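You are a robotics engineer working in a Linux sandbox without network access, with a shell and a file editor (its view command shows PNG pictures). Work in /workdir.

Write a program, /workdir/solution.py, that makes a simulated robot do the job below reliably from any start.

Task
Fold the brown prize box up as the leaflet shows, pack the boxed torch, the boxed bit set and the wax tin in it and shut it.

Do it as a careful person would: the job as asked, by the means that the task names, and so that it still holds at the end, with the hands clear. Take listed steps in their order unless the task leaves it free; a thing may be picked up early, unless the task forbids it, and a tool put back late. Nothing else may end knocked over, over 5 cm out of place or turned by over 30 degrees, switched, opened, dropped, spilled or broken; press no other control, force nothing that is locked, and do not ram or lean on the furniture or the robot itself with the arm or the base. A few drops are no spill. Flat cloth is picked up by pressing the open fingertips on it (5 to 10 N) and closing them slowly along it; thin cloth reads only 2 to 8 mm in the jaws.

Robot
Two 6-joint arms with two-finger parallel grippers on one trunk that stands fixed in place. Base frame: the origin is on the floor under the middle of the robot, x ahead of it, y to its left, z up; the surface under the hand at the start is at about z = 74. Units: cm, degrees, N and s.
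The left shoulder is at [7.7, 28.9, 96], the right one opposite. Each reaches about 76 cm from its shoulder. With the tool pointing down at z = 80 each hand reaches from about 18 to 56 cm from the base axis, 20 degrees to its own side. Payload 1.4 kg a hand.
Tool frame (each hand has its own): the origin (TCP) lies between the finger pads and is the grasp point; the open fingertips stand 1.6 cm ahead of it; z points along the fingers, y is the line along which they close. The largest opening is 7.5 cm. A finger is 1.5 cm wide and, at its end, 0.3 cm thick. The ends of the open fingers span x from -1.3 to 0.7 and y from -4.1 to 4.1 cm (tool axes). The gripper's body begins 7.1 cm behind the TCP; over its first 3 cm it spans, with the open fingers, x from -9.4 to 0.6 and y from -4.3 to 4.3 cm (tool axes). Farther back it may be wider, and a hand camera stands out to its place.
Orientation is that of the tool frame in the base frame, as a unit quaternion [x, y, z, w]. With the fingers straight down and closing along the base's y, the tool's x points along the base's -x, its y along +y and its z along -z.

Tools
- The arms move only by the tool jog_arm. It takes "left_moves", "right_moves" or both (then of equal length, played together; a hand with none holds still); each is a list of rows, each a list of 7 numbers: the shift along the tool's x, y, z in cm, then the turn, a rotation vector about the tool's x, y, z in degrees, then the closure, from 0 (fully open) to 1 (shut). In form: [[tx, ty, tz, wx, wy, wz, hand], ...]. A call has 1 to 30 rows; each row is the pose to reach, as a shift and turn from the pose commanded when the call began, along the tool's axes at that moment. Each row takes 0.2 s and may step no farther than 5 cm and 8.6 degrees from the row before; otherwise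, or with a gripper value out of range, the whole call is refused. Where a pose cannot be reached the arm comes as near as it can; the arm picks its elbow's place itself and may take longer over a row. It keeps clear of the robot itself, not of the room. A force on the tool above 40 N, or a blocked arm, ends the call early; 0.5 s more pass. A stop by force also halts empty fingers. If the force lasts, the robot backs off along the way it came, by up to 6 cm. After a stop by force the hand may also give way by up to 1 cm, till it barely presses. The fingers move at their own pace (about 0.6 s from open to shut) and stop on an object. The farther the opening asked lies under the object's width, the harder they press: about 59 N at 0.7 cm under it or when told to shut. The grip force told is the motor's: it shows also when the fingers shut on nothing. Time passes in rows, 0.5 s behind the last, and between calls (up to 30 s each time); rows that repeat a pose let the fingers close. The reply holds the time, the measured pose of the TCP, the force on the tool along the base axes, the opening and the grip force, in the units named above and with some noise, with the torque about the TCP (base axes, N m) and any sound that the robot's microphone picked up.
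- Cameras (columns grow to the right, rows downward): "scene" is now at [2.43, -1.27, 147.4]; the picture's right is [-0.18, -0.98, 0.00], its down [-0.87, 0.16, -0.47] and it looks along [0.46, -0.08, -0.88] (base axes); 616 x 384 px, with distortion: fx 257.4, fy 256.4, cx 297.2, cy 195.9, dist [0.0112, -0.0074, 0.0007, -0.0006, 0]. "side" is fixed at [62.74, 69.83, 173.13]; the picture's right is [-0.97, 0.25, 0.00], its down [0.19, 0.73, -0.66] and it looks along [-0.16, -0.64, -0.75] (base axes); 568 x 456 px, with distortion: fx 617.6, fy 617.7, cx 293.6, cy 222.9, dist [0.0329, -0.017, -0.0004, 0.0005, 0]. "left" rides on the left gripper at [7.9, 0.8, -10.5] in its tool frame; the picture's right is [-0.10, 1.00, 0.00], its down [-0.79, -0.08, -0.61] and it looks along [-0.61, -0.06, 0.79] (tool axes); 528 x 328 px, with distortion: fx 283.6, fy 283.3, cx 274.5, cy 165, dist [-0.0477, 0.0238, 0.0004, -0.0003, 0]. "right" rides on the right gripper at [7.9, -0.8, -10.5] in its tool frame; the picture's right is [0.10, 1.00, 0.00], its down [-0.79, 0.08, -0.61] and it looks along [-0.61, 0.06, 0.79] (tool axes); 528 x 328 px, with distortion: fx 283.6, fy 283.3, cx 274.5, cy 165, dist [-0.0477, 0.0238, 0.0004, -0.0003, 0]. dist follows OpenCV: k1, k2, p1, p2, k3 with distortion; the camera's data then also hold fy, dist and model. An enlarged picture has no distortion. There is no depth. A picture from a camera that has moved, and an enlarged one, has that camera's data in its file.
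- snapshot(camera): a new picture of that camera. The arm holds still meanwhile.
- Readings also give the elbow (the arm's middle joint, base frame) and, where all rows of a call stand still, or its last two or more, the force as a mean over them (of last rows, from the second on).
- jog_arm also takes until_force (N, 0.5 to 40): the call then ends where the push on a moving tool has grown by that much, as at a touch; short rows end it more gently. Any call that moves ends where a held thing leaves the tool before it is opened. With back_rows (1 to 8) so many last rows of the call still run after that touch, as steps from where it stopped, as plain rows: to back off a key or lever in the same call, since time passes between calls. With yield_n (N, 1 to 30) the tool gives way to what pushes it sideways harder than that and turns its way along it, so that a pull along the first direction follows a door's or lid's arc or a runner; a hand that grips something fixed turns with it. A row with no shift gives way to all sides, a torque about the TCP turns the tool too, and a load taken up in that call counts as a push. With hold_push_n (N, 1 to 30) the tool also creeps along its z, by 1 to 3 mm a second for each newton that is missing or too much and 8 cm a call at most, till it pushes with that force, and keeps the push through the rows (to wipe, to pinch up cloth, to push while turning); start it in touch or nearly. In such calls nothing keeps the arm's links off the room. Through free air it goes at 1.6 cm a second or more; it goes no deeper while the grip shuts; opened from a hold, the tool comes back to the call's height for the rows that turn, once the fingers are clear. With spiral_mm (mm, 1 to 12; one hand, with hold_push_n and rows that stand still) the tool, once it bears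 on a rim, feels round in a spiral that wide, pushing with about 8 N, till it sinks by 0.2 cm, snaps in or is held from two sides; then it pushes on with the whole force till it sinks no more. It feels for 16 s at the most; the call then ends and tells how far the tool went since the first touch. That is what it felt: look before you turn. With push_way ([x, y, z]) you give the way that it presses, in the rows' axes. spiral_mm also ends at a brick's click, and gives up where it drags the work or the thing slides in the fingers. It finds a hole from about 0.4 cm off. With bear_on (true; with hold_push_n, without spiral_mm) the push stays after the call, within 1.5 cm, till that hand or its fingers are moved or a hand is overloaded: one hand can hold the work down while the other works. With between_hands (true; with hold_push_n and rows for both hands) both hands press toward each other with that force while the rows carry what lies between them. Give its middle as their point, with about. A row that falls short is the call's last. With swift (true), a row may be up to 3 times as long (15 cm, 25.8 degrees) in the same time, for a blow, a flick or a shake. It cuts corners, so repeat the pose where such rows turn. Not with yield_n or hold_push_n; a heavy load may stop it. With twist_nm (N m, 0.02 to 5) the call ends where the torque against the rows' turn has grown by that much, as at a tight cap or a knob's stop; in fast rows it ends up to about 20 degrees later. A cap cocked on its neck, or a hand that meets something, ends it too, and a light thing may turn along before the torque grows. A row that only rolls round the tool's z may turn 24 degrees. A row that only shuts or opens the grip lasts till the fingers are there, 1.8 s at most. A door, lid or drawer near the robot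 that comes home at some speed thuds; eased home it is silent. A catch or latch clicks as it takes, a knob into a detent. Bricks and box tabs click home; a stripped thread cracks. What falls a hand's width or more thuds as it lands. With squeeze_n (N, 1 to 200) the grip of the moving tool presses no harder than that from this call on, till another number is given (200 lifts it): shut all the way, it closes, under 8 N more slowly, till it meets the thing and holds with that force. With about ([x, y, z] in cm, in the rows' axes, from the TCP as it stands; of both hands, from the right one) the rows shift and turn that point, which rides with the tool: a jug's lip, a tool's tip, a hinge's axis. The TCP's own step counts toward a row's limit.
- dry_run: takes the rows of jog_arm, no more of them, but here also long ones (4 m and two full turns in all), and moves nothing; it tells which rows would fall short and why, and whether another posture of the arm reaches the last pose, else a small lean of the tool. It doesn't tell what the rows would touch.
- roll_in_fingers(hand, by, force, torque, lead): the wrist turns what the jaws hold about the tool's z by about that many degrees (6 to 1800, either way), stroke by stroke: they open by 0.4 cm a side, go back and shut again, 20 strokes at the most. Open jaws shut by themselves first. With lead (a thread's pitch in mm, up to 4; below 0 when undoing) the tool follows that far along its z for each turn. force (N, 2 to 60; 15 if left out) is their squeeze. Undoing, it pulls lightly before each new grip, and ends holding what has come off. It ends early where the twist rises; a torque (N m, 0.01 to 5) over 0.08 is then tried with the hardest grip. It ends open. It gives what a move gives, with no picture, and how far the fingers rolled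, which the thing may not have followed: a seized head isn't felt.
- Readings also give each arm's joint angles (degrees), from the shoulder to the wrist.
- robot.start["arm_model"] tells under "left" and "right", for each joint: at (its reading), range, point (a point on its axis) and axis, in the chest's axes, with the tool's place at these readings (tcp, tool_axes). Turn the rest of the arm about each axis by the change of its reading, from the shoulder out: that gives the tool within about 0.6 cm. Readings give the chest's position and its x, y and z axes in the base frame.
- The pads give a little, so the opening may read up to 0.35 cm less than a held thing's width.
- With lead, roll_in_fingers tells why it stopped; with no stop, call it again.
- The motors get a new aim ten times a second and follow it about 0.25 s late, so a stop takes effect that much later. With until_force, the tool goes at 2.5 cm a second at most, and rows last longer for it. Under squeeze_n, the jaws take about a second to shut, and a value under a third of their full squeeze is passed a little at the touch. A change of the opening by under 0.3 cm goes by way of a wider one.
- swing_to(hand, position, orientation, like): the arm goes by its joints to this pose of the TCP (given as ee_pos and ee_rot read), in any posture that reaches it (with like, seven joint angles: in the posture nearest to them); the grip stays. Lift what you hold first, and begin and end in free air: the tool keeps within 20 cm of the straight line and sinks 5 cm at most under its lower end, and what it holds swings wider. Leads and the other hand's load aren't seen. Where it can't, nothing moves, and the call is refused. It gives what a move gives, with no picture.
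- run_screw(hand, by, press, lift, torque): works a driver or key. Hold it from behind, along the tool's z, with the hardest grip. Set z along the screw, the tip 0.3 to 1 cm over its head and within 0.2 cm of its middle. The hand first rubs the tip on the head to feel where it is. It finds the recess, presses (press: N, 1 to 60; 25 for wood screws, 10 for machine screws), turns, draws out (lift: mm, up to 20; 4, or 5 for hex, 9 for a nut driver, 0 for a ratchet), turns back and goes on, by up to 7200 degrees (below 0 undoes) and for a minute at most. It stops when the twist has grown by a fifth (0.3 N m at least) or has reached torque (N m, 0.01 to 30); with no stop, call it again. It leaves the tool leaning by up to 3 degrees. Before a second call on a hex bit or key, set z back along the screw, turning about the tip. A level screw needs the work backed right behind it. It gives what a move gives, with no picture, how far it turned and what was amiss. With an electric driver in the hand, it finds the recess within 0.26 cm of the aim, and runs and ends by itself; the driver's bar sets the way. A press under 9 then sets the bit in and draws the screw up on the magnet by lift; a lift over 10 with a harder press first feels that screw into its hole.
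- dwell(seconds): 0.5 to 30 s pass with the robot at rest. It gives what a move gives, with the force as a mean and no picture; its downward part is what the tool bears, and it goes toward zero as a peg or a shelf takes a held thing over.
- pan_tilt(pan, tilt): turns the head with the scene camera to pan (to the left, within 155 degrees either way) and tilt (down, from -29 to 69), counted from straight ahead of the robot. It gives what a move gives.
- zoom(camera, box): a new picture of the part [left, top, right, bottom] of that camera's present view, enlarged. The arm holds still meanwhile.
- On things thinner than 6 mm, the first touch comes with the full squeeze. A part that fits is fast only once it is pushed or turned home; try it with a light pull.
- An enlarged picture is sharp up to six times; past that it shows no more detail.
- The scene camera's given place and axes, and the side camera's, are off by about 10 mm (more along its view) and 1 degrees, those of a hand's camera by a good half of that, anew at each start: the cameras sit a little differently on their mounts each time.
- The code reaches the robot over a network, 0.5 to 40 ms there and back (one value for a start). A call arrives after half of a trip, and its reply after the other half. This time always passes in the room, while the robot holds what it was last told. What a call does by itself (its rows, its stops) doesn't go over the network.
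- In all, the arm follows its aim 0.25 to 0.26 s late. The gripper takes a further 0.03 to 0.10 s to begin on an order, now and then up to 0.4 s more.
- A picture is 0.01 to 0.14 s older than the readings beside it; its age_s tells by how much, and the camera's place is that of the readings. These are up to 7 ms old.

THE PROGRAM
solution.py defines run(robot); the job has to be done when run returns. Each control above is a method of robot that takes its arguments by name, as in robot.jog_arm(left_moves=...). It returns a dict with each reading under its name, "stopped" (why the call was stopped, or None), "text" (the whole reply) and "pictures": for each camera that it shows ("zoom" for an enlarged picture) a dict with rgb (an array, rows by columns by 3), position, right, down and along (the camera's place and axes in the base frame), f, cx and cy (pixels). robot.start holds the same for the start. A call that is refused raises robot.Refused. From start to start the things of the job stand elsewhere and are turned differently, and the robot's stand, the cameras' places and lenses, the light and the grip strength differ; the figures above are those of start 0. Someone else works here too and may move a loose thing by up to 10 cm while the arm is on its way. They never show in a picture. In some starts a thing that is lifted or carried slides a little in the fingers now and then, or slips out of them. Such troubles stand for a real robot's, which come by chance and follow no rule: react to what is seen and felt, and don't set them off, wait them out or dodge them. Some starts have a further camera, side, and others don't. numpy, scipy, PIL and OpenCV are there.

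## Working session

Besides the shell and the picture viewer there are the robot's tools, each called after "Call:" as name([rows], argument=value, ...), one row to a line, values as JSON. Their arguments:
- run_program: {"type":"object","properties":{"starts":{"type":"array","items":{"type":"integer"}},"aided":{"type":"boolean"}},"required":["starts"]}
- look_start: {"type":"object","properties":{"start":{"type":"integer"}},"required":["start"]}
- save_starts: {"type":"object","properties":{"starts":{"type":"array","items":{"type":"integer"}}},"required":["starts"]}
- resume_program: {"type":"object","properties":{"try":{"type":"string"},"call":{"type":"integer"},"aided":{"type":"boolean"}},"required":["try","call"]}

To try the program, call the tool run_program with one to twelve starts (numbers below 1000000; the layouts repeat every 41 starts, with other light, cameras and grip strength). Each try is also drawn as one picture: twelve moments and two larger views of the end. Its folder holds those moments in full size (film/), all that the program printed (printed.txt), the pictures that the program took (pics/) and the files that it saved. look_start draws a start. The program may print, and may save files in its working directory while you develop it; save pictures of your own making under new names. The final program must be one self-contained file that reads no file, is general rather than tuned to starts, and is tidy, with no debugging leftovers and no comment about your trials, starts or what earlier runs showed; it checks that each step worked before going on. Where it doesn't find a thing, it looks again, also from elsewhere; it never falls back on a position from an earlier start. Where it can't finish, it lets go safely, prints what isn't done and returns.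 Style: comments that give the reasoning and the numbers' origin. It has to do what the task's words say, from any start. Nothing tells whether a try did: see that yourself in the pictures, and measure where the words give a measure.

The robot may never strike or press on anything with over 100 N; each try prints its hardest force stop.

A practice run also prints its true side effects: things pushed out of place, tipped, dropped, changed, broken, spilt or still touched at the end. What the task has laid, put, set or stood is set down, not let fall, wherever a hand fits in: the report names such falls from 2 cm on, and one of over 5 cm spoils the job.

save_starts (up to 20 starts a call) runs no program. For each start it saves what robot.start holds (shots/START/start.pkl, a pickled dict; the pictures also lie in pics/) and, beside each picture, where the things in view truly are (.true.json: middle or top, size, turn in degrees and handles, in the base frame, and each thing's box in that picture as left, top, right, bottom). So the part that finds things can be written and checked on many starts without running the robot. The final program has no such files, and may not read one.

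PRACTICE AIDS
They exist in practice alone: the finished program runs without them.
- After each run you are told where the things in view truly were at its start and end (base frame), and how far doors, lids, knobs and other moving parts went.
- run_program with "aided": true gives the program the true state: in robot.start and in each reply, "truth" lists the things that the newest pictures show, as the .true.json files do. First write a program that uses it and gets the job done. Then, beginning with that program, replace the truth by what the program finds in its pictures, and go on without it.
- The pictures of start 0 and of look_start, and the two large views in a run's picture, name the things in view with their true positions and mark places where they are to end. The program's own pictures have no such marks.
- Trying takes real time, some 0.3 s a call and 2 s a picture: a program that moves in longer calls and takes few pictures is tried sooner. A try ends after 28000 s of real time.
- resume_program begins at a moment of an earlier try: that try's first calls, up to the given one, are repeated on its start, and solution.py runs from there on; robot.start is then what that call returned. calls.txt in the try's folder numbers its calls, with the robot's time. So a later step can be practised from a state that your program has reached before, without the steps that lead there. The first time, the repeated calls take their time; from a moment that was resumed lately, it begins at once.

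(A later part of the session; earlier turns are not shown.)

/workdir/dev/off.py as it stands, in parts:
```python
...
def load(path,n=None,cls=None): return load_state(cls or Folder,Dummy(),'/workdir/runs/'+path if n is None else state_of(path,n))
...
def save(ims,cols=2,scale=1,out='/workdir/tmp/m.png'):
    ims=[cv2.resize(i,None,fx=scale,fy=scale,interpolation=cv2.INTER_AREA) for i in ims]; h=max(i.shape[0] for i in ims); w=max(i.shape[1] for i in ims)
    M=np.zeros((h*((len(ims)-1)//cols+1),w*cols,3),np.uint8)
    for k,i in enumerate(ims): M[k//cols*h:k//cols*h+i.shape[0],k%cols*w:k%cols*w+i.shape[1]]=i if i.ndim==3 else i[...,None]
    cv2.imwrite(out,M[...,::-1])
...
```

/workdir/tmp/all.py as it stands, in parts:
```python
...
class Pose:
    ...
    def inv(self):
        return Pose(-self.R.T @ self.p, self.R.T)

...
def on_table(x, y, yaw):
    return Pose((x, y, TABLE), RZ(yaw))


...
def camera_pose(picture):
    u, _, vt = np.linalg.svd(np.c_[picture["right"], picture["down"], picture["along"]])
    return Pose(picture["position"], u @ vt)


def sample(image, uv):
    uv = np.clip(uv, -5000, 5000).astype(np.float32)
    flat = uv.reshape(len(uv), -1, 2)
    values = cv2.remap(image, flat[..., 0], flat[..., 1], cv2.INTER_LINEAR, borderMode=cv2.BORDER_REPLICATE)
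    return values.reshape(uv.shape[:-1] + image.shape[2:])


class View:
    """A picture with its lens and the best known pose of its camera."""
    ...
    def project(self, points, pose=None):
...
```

View /workdir/tmp/m.png

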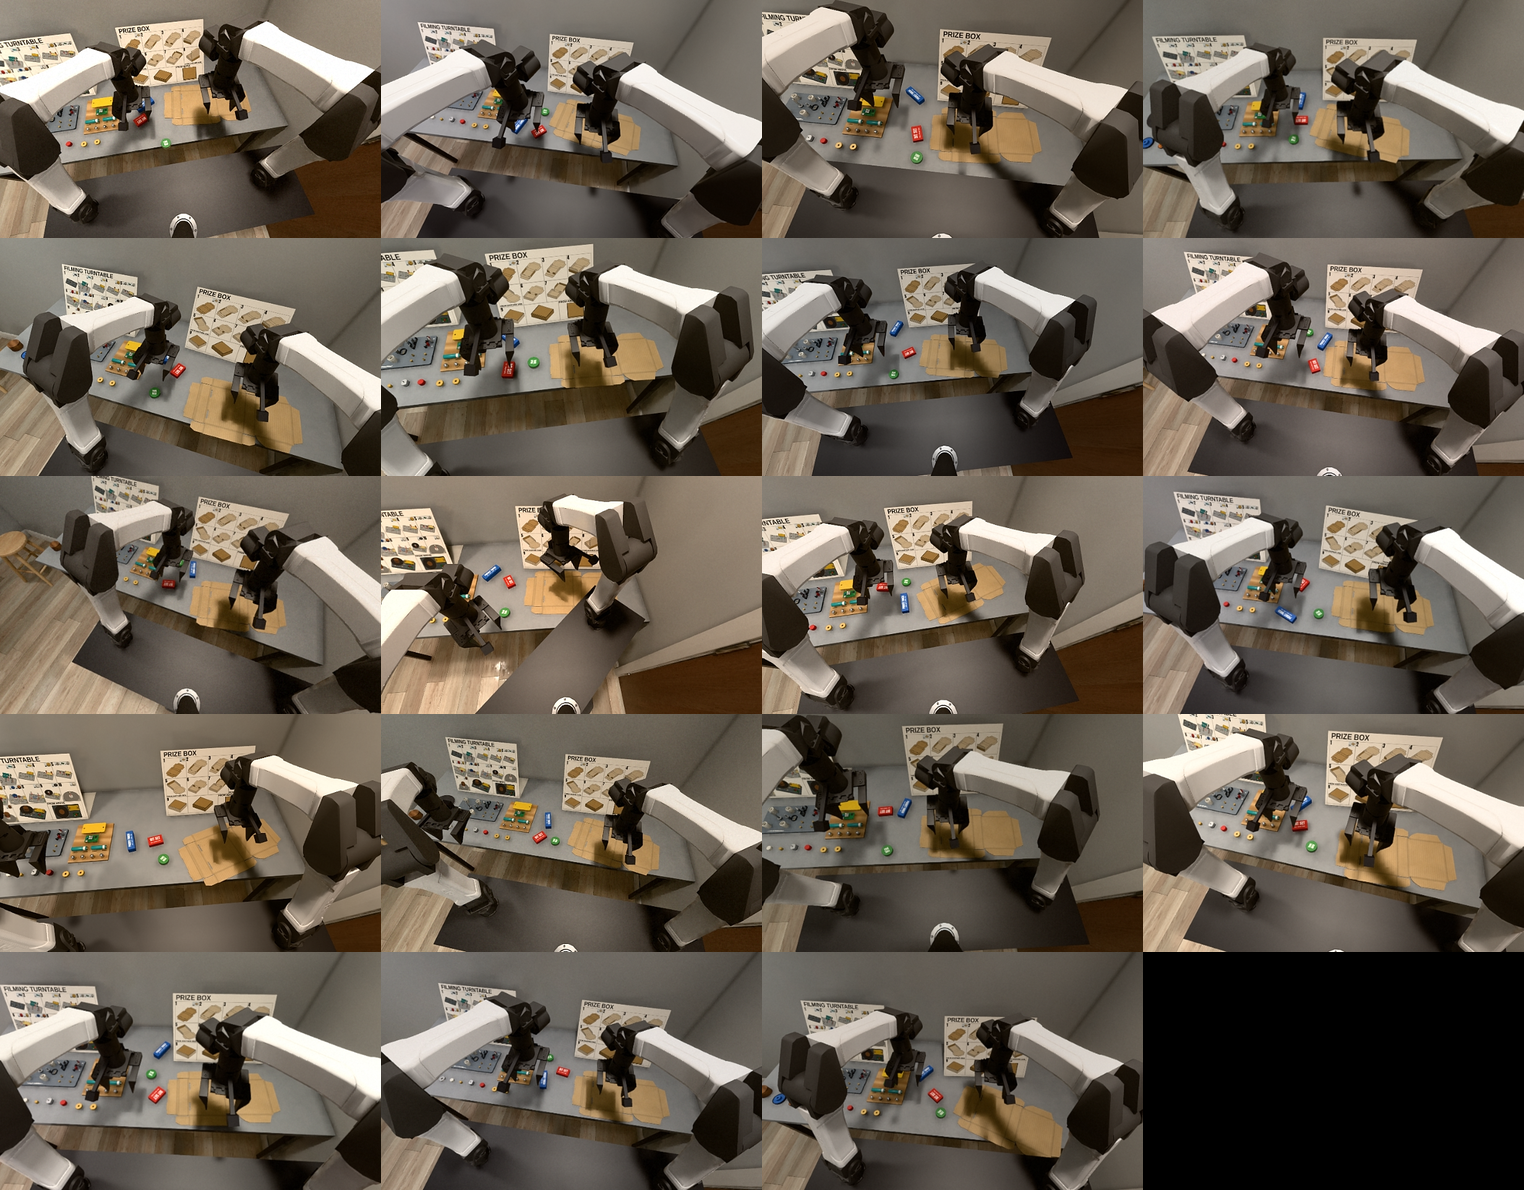

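```bash
cd /workdir; cat > tmp/room.py <<'E'
import sys;sys.path.insert(0,'/workdir/dev')
from off import *
def things(s):
    T={}
    for f in glob.glob(f'/workdir/shots/{s}/pics/*.true.json'):
        d=json.load(open(f)); d=d if isinstance(d,list) else d.get('things',d)
        for t in d: T.setdefault(t['name'],t)
    return T
if __name__=='__main__':
    print(sorted({n for s in range(20) for n in things(s) if not n.startswith('brown')}))
    for s in range(20):
        T=things(s); k=T.get('parts rest')
        print(s,k and (k['centre'][:2],k['yaw']),[(n,t['centre'],t.get('yaw')) for n,t in T.items() if 'leaf' in n or 'sheet' in n],T.get('brown prize box',{}).get('centre'),T.get('brown prize box',{}).get('yaw'))
E
python tmp/room.py
```

```text
['boxed bit set', 'boxed torch', 'control board', 'steel ball', 'teal cell', 'thumb nut', 'wax tin']
0 None [] [49.1, -15.5, 74.1] 173.0
1 None [] [50.6, -4.4, 74.1] 169.0
2 None [] [36.6, -7.3, 74.1] -177.0
3 None [] [44.1, -9.5, 74.1] 164.0
4 None [] [38.7, -6.0, 74.1] -178.0
5 None [] [44.5, -18.5, 74.1] 177.0
6 None [] [41.7, -7.8, 74.1] 170.0
7 None [] [43.5, -7.5, 74.1] -177.0
8 None [] [40.2, -3.1, 74.1] -168.0
9 None [] [31.5, -35.4, 74.1] 131.0
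10 None [] [43.9, -12.5, 74.1] -163.0
11 None [] [45.7, -12.9, 74.1] 180.0
12 None [] [41.4, -19.1, 74.1] -160.0
13 None [] [47.3, -10.1, 74.1] 171.0
14 None [] [37.2, -7.3, 74.1] 177.0
15 None [] [36.0, -8.9, 74.1] -176.0
16 None [] [40.1, -11.9, 74.1] -177.0
17 None [] [42.4, -6.5, 74.1] -178.0
18 None [] [41.5, -15.0, 74.1] 180.0
19 None [] [35.8, -17.9, 74.1] 159.0
```

```bash
cd /workdir; cat > tmp/room2.py <<'E'
import sys;sys.path.insert(0,'/workdir/tmp')
from room import *
maps=[]
X,Y=np.arange(60,-45,-0.2),np.arange(25,-110,-0.2)
G=np.stack([*np.meshgrid(X,Y,indexing='ij'),np.zeros((len(X),len(Y)))],-1)
for s in range(20):
    T=things(s); k=T.get('control board')
    if not k: print(s,'none',end='; '); continue
    R=on_table(*k['centre'][:2],k['yaw']+90); b=R.inv()@on_table(*T['brown prize box']['centre'][:2],T['brown prize box']['yaw']-180)
    print(s,'robot',R.inv().p[:2].round(),round(R.inv().yaw),'box',b.p[:2].round(),round(b.yaw),end='; ')
    p=pic(glob.glob(f'/workdir/shots/{s}/pics/*scene.png')[0]); v=View(p,camera_pose(p))
    maps.append(sample(v.smooth,v.project(R@G)))
M=np.median(maps,0).astype(np.uint8).copy()
for x in range(-40,60,10): cv2.putText(M,str(x),(0,int((60-x)*5)+4),0,0.4,(255,255,0),1); M[int((60-x)*5),::5]=(255,255,0)
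for y in range(-100,30,10): cv2.putText(M,str(y),(int((25-y)*5)-12,10),0,0.4,(255,255,0),1); M[::5,int((25-y)*5)]=(255,255,0)
save([M],1)
E
python tmp/room2.py
```

```text
0 none; 1 none; 2 none; 3 none; 4 none; 5 none; 6 none; 7 none; 8 none; 9 none; 10 none; 11 robot [-51. -38.] 0 box [ -6. -51.] 0; 12 none; 13 none; 14 none; 15 none; 16 none; 17 none; 18 none; 19 robot [-46. -33.] 0 box [-11. -51.] -21; 
```

```bash
cd /workdir; python - <<'E'
import json,glob,numpy as np
for s in range(20):
    f=glob.glob(f'shots/{s}/pics/*side.json')
    T=[]
    for g in glob.glob(f'shots/{s}/pics/*.true.json'):
        d=json.load(open(g)); T+=d if isinstance(d,list) else d['things']
    k=sorted({(t['name'][:5],*t['centre'][:2],t['yaw']) for t in T if t['name'] in('steel ball','teal cell')})
    print(s,np.round(json.load(open(f[0]))['position']) if f else '',k[:1])
E
```

```text
0 [ 63.  70. 173.] [('steel', 42.3, 27.0, -90.0)]
1 [ 26.  44. 159.] [('steel', 47.3, 37.0, -90.0)]
2 [ 52.  54. 151.] [('steel', 32.3, 32.0, -90.0)]
3 [ 71.  49. 141.] [('steel', 42.3, 27.0, -90.0)]
4 [ 71.  53. 149.] [('steel', 42.3, 37.0, -90.0)]
5 [ 77.  42. 146.] [('steel', 47.3, 27.0, -90.0)]
6 [ 67.  61. 143.] [('steel', 42.3, 37.0, -90.0)]
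7 [ 54.  50. 151.] []
8 [ 63.  63. 139.] [('steel', 42.3, 37.0, -90.0)]
9 [ 56.  35. 152.] []
10 [ 70.  57. 136.] [('steel', 42.3, 32.0, -90.0)]
11 [ 69.  54. 146.] [('steel', 42.3, 32.0, -90.0)]
12 [ 55. 106. 157.] [('steel', 42.3, 36.0, -90.0)]
13 [ 34. 114. 154.] [('steel', 47.3, 44.0, -90.0)]
14 [ 61.  45. 155.] [('steel', 37.3, 37.0, -90.0)]
15 [ 65.  55. 150.] [('steel', 37.3, 37.0, -90.0)]
16 [ 51.  89. 157.] [('steel', 37.3, 32.0, -90.0)]
17 [ 51.  61. 140.] [('steel', 42.3, 32.0, -90.0)]
18 [ 64.  46. 151.] [('steel', 42.3, 27.0, -90.0)]
19 [ 64.  50. 146.] [('steel', 37.3, 27.0, -90.0)]
```

```bash
cd /workdir; cat > tmp/room2.py <<'E'
import sys;sys.path.insert(0,'/workdir/tmp')
from room import *
maps=[]
X,Y=np.arange(100,10,-0.2),np.arange(40,-75,-0.2)
G=np.stack([*np.meshgrid(X,Y,indexing='ij'),np.zeros((len(X),len(Y)))],-1)
OFF={0:(5,-5),1:(10,5),2:(-5,0),3:(5,-5),4:(5,5),5:(10,-5),6:(5,5),8:(5,5),10:(5,0),11:(5,0),12:(5,0),13:(10,0),14:(0,5),15:(0,5),16:(0,0),17:(5,0),18:(5,-5),19:(0,-5)}
for s,o in OFF.items():
    T=things(s); R=on_table(*o,0); b=R.inv()@on_table(*T['brown prize box']['centre'][:2],T['brown prize box']['yaw']-180)
    print(s,b.p[:2].round(),round(b.yaw),end='; ')
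    p=pic(glob.glob(f'/workdir/shots/{s}/pics/*scene.png')[0]); v=View(p,camera_pose(p))
    maps.append(sample(v.smooth,v.project(R@G)))
j=load(62,428); v=j.lenses['scene']; im=np.array(Image.open('/workdir/runs/062_start16/film/11_845s.png').convert('RGB')); print(im.shape,v.rgb.shape)
im=cv2.resize(im,v.rgb.shape[1::-1]); out=[]
for M in (np.percentile(maps,60,axis=0),sample(im,v.project(G,j.head_fix@v.pose))):
    M=M.astype(np.uint8).copy()
    for x in range(20,100,10): cv2.putText(M,str(x),(0,int((100-x)*5)+4),0,0.4,(255,255,0),1); M[int((100-x)*5),::10]=(255,255,0)
    for y in range(-70,40,10): cv2.putText(M,str(y),(int((40-y)*5)-12,10),0,0.4,(255,255,0),1); M[::10,int((40-y)*5)]=(255,255,0)
    out.append(M)
save(out,2)
E
python tmp/room2.py
```

```text
0 [ 44. -10.] -7; 1 [41. -9.] -11; 2 [42. -7.] 3; 3 [39. -4.] -16; 4 [ 34. -11.] 2; 5 [ 34. -14.] -3; 6 [ 37. -13.] -10; 8 [35. -8.] 12; 10 [ 39. -12.] 17; 11 [ 41. -13.] 0; 12 [ 36. -19.] 20; 13 [ 37. -10.] -9; 14 [ 37. -12.] -3; 15 [ 36. -14.] 4; 16 [ 40. -12.] 3; 17 [37. -6.] 2; 18 [ 36. -10.] 0; 19 [ 36. -13.] -21; (400, 640, 3) (384, 616, 3)
```

```bash
cd /workdir; wc -l src/* dev/*.py; cat src/60_plan.py
```

```text
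   133 src/10_geom.py
   165 src/20_arm.py
   104 src/25_card.py
   160 src/30_vision.py
   197 src/40_rig.py
    87 src/50_survey.py
   233 src/60_plan.py
   408 src/70_fold.py
    84 src/80_pack.py
    57 src/90_job.py
    47 dev/e1.py
    27 dev/e2.py
    48 dev/e3.py
    36 dev/feas.py
   145 dev/harness.py
    42 dev/kin.py
    31 dev/mock0.py
    59 dev/mot0.py
    24 dev/off.py
    73 dev/vis.py
     4 dev/x.py
  2164 total


# ------------------------------------------------------------------ choosing how to reach

HOLD_FORCE = V(0, 0, -16)         # a crease resists with 3 to 5 N; this pins the box against that
TABLE_FRICTION = 0.7
SINK = 0.35             # a pressing hand aims this much too low, so that it has landed before it pushes
FLOOR_SPOTS = np.array([(x, y, CARD) for x in (-4.5, 0, 4.5) for y in (-4, 3)])


def finger_edges(opening):
    """Points on the outer edges of both fingers, about the fingertips."""
    back = np.arange(0, 7.7, 0.1)
    thick = opening / 2 + np.interp(back, (0, 3, 7.7), (0.15, 0.75, 2.4))
    return np.vstack([np.c_[x, side * thick, -back] for x in (0.55 + 0 * back, -0.55 - back) for side in (-1, 1)])


def lifted(pose):
    """A pose raised so that the lower corner of the fingertips comes where their middle was."""
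    return pose.shifted(V(0, 0, 0.55 * abs(pose.R[2, 0])))


def up(place, height):
    return stop(place[0].shifted(V(0, 0, height)), place[1])


def apart(a, b):
    """The least distance between two sets of balls."""
    return (cdist(a[:, :3], b[:, :3]) - a[:, 3:] - b[:, 3]).min()


def elbow_room(gap):
    """The score for arms that come this near each other."""
    return np.where(gap > ARM_GAP, (gap - ARM_GAP) / 3, -np.inf)


class NoRoom(Trouble):
    """The arms can't do a step where the box now lies."""


class Stroke:
    """One way for a hand to do something: its stops, the box's state at each, and a rating.
    The other hand is at work beside it for the first `shared` stops."""

    def __init__(self, hand, stops, cards, cost=0.0, detail=None, shared=None):
        self.hand, self.stops, self.cards, self.cost, self.detail = hand, stops, cards, cost, detail
        self.shared = shared or len(stops)
        self.score, self.balls, self.joints, self.touched = 1 - cost, None, [], ()


def allowed(strokes, touched):
    """Let the fingers touch these things in these strokes."""
    for stroke in strokes:
        stroke.touched = touched
    return strokes


class Planner(Survey):
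    def room_gap(self, balls):
        """The least distance of these balls to the robot's mounting plate and to the leaflet,
        which leans back by about 25 degrees."""
        centres, radii = balls[:, :3], balls[:, 3]
        plate = np.hypot(np.maximum(centres[:, 0] - 11.5, 0), np.maximum(centres[:, 2] - 97, 0))
        local = self.backdrop.inv() @ centres
        return (np.minimum(plate, np.maximum(0.4 * local[:, 2] - local[:, 0], local[:, 1] - 22)) - radii).min()

    def gaps(self, balls, card, touched=()):
        """From each ball to the nearest panel or item, other than those named."""
        gaps = card.distance(balls[:, :3], [name for name in PANELS if name not in touched])
        for item in self.items:
            if item.pose and item.name not in touched:
                gaps = np.minimum(gaps, item.distance(balls[:, :3]))
        return gaps - balls[:, 3]

    def rate(self, stroke):
        """Score a stroke: 1 less its cost if it has room everywhere. Only the fingers may come
        near the things that it names as touched."""
        arm, count = self.arms[stroke.hand], len(stroke.stops)
        stroke.score, joints, score, swept = -np.inf, [], 1.0, []
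        for pose, _, push in stroke.stops:
            q = arm.joints_for(pose)
            score = min(score, (min(joint_margin(q), joint_margin(q + arm.strain(q, push))) - 2) / 6)
            if score < 0:
                return
            joints.append(q)
        wrist = np.array(joints)[:, 3:]
        for k in np.unique(np.r_[1, stroke.shared - 1, np.linspace(0, count - 1, 7).astype(int),
                                 wrist.argmin(0), wrist.argmax(0)]):
            q, card = joints[k], stroke.cards[k]
            balls = arm_balls(arm, q, stroke.stops[k][1])
            body = balls[FINGER_BALLS:]
            score = min(score, self.gaps(balls, card, stroke.touched).min() / 0.6, self.gaps(body, card).min() / 1.2,
                        (body[:, 2] - body[:, 3] - TABLE - 2).min() / 1.2, self.room_gap(balls) / 1.5)
            if score < 0:
                return
            if k < stroke.shared:
                swept.append(balls)
                stroke.joints.append(q + arm.strain(q, stroke.stops[k][2]))
        stroke.score, stroke.balls = score - stroke.cost, np.unique(np.vstack(swept), axis=0)

    def attitudes(self, hand, place):
        """Hand axes worth trying at a place, each with a small cost for leaning."""
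        arm = self.arms[hand]
        bearing = atan2(*(arm.foot - place)[1::-1])
        leans = [(0, 0), (50, 0)] + list(product((18, 36), (-80, -40, 0, 40, 80)))
        for (lean, toward), facing in product(leans, range(-100, 101, 25)):
            R = RZ(bearing) @ tool(facing, lean, toward)
            if joint_margin(arm.joints_for(Pose(place, R))) > 4:
                yield R, lean / 300

    def holds(self, hand, cards, spots, force=HOLD_FORCE):
        """Ways to press shut fingers on one of these spots while the box goes through these states."""
        strokes = []
        for spot in spots:
            places = [card.pose @ spot - V(0, 0, SINK) for card in cards]
            drag = TABLE_FRICTION * unit(places[-1] - places[0])
            for R, cost in self.attitudes(hand, places[0] + V(0, 0, 6)):
                stops = [stop(lifted(Pose(place, R)), 0, force - force[2] * drag * (k > 0))
                         for k, place in enumerate(places)]
                strokes.append(Stroke(hand, [up(stops[0], 6), *stops, up(stops[-1], 6)],
                                      [cards[0], *cards, cards[-1]], cost))
        touched = [name for name in PANELS if cards[0].distance(cards[0].pose @ spots, [name]).min() < 0.2]
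        touched += [item.name for item in self.items if item.distance(cards[0].pose @ spots).min() < 0.2]
        return allowed(strokes, touched)

    def refused(self, *strokes):
        """Those of these strokes, done one after the other, that the robot's own collision check would stop."""
        aims, rows = {stroke.hand: self.arms[stroke.hand].aim for stroke in strokes}, []
        for stroke in strokes:
            for q in [*np.linspace(aims[stroke.hand], stroke.joints[0], 4)[1:-1], *stroke.joints[:13]]:
                aims[stroke.hand] = q
                rows.append(dict(aims))
        stopped = self.dry_run(rows)
        return [stroke for stroke in strokes if stroke.hand in stopped]

    def best_alone(self, strokes):
        """The stroke with the best score. Rating only lowers a score, so few need to be rated."""
        while strokes and (stroke := max(strokes, key=lambda stroke: stroke.score)).score > -np.inf:
            if stroke.balls is None:
                self.rate(stroke)
            elif self.refused(stroke):
                stroke.score = -np.inf
            else:
                self.noted((stroke.score, stroke))
                return stroke
        raise NoRoom("no hand can get there")

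    def best_pair(self, strokes, holds):
        """The stroke and hold with the best score that have room beside each other."""
        standing = np.array([arm_balls(arm := self.arms[hold.hand], arm.joints_for(hold.stops[1][0]), 0) for hold in holds])
        hands = np.array([hold.hand for hold in holds])
        room = np.full((len(strokes), len(holds)), np.inf)
        while room.size:
            scores = np.minimum(np.add.outer(*([way.score for way in ways] for ways in (strokes, holds))) - 1, room)
            row, column = np.unravel_index(scores.argmax(), scores.shape)
            stroke, hold = strokes[row], holds[column]
            if scores.max() == -np.inf:
                break
            if stroke.balls is None:
                self.rate(stroke)
            elif room[row, column] == np.inf:
                mates = standing[hands != stroke.hand, FINGER_BALLS - 3:]
                gaps = cdist(mates[..., :3].reshape(-1, 3), stroke.balls[:, :3]) - stroke.balls[:, 3]
                room[row] = -np.inf
                room[row, hands != stroke.hand] = elbow_room((gaps.min(1).reshape(mates.shape[:2]) - mates[..., 3]).min(1))
            elif hold.balls is None:
                self.rate(hold)
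            elif (exact := elbow_room(apart(stroke.balls, hold.balls))) < scores.max():
                room[row, column] = exact
            elif refused := self.refused(hold, stroke):
                refused[0].score = -np.inf
            else:
                self.noted((scores.max(), stroke, hold))
                return stroke, hold
        raise NoRoom("the hands have no room to work together")

    def begin_pinned(self, strokes, spots=FLOOR_SPOTS, force=HOLD_FORCE):
        """Choose among strokes, pin the box with the other hand and go to the stroke's start."""
        if not strokes:
            raise NoRoom("no hand can get there")
        cards = [strokes[0].cards[k] for k in np.linspace(0, strokes[0].shared - 1, 5).astype(int)]
        stroke, hold = self.best_pair(strokes, [hold for hand in HANDS for hold in self.holds(hand, cards, spots, force)])
        self.travel({hold.hand: hold.stops[0], stroke.hand: stroke.stops[0]})
        self.pin(hold)
        return stroke, hold

    def pin(self, *holds):
        self.run({hold.hand: self.line(hold.hand, [up(hold.stops[1], 1.2), up(hold.stops[1], 0), up(hold.stops[1], 0),
                                                   hold.stops[1]], 8) for hold in holds})

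    def unpin(self, *holds):
        self.run({hold.hand: self.line(hold.hand, [up(hold.stops[-2], 0), hold.stops[-1]]) for hold in holds})

    def route(self, hand, place, mate_joints):
        """A path through free air to a stop, round whatever is in the way."""
        arm = self.arms[hand]
        opening = max(place[1], arm.asked_opening)
        mate = arm_balls(self.arms[other(hand)], mate_joints, FULL_OPENING)

        def room(q):
            balls = arm_balls(arm, q, opening)
            return min(self.gaps(balls, self.card).min(), (balls[:, 2] - balls[:, 3]).min() - TABLE - 4,
                       self.room_gap(balls), apart(balls, mate) - ARM_GAP + 1, joint_margin(q))

        start, end = arm.aim, arm.joints_for(place[0])
        needed = min(2.0, room(start) - 0.3, room(end) - 0.3)
        chance, vias = np.random.default_rng(0), []
        for attempt in range(300):
            path = self.through(hand, vias + [end], place[1])
            if all(room(q) > needed - attempt / 150 for q, *_ in path):
                return path
            shares = sorted(chance.uniform(0, 1, 1 + attempt % 2))
            pull = chance.uniform(0.1, min(1, 0.3 + attempt / 20), 6)
            vias = [(1 - pull) * (start + share * (end - start)) + pull * arm.parked for share in shares]
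        raise Trouble("there is no free way for the %s hand" % hand)

    def travel(self, places):
        """Bring hands to their stops, together if they keep clear of each other that way."""
        joints, paths = {hand: arm.q for hand, arm in self.arms.items()}, {}
        for hand, place in places.items():
            paths[hand] = self.route(hand, place, joints[other(hand)])
            joints[hand] = paths[hand][-1][0]
        if len(paths) == 2 and all(apart(*(arm_balls(self.arms[hand], *aims[hand][:2]) for hand in HANDS)) > ARM_GAP + 1
                                   for aims in in_step(paths)):
            return self.run(paths)
        for hand, path in paths.items():
            self.run({hand: path})

    def rest(self, *hands):
        self.travel({hand: stop(arm.tip_at(arm.parked), arm.asked_opening) for hand, arm in self.arms.items()
                     if hand in hands and abs(arm.aim - arm.parked).max() > 3})
        for hand in hands:
            self.realign(hand)
```

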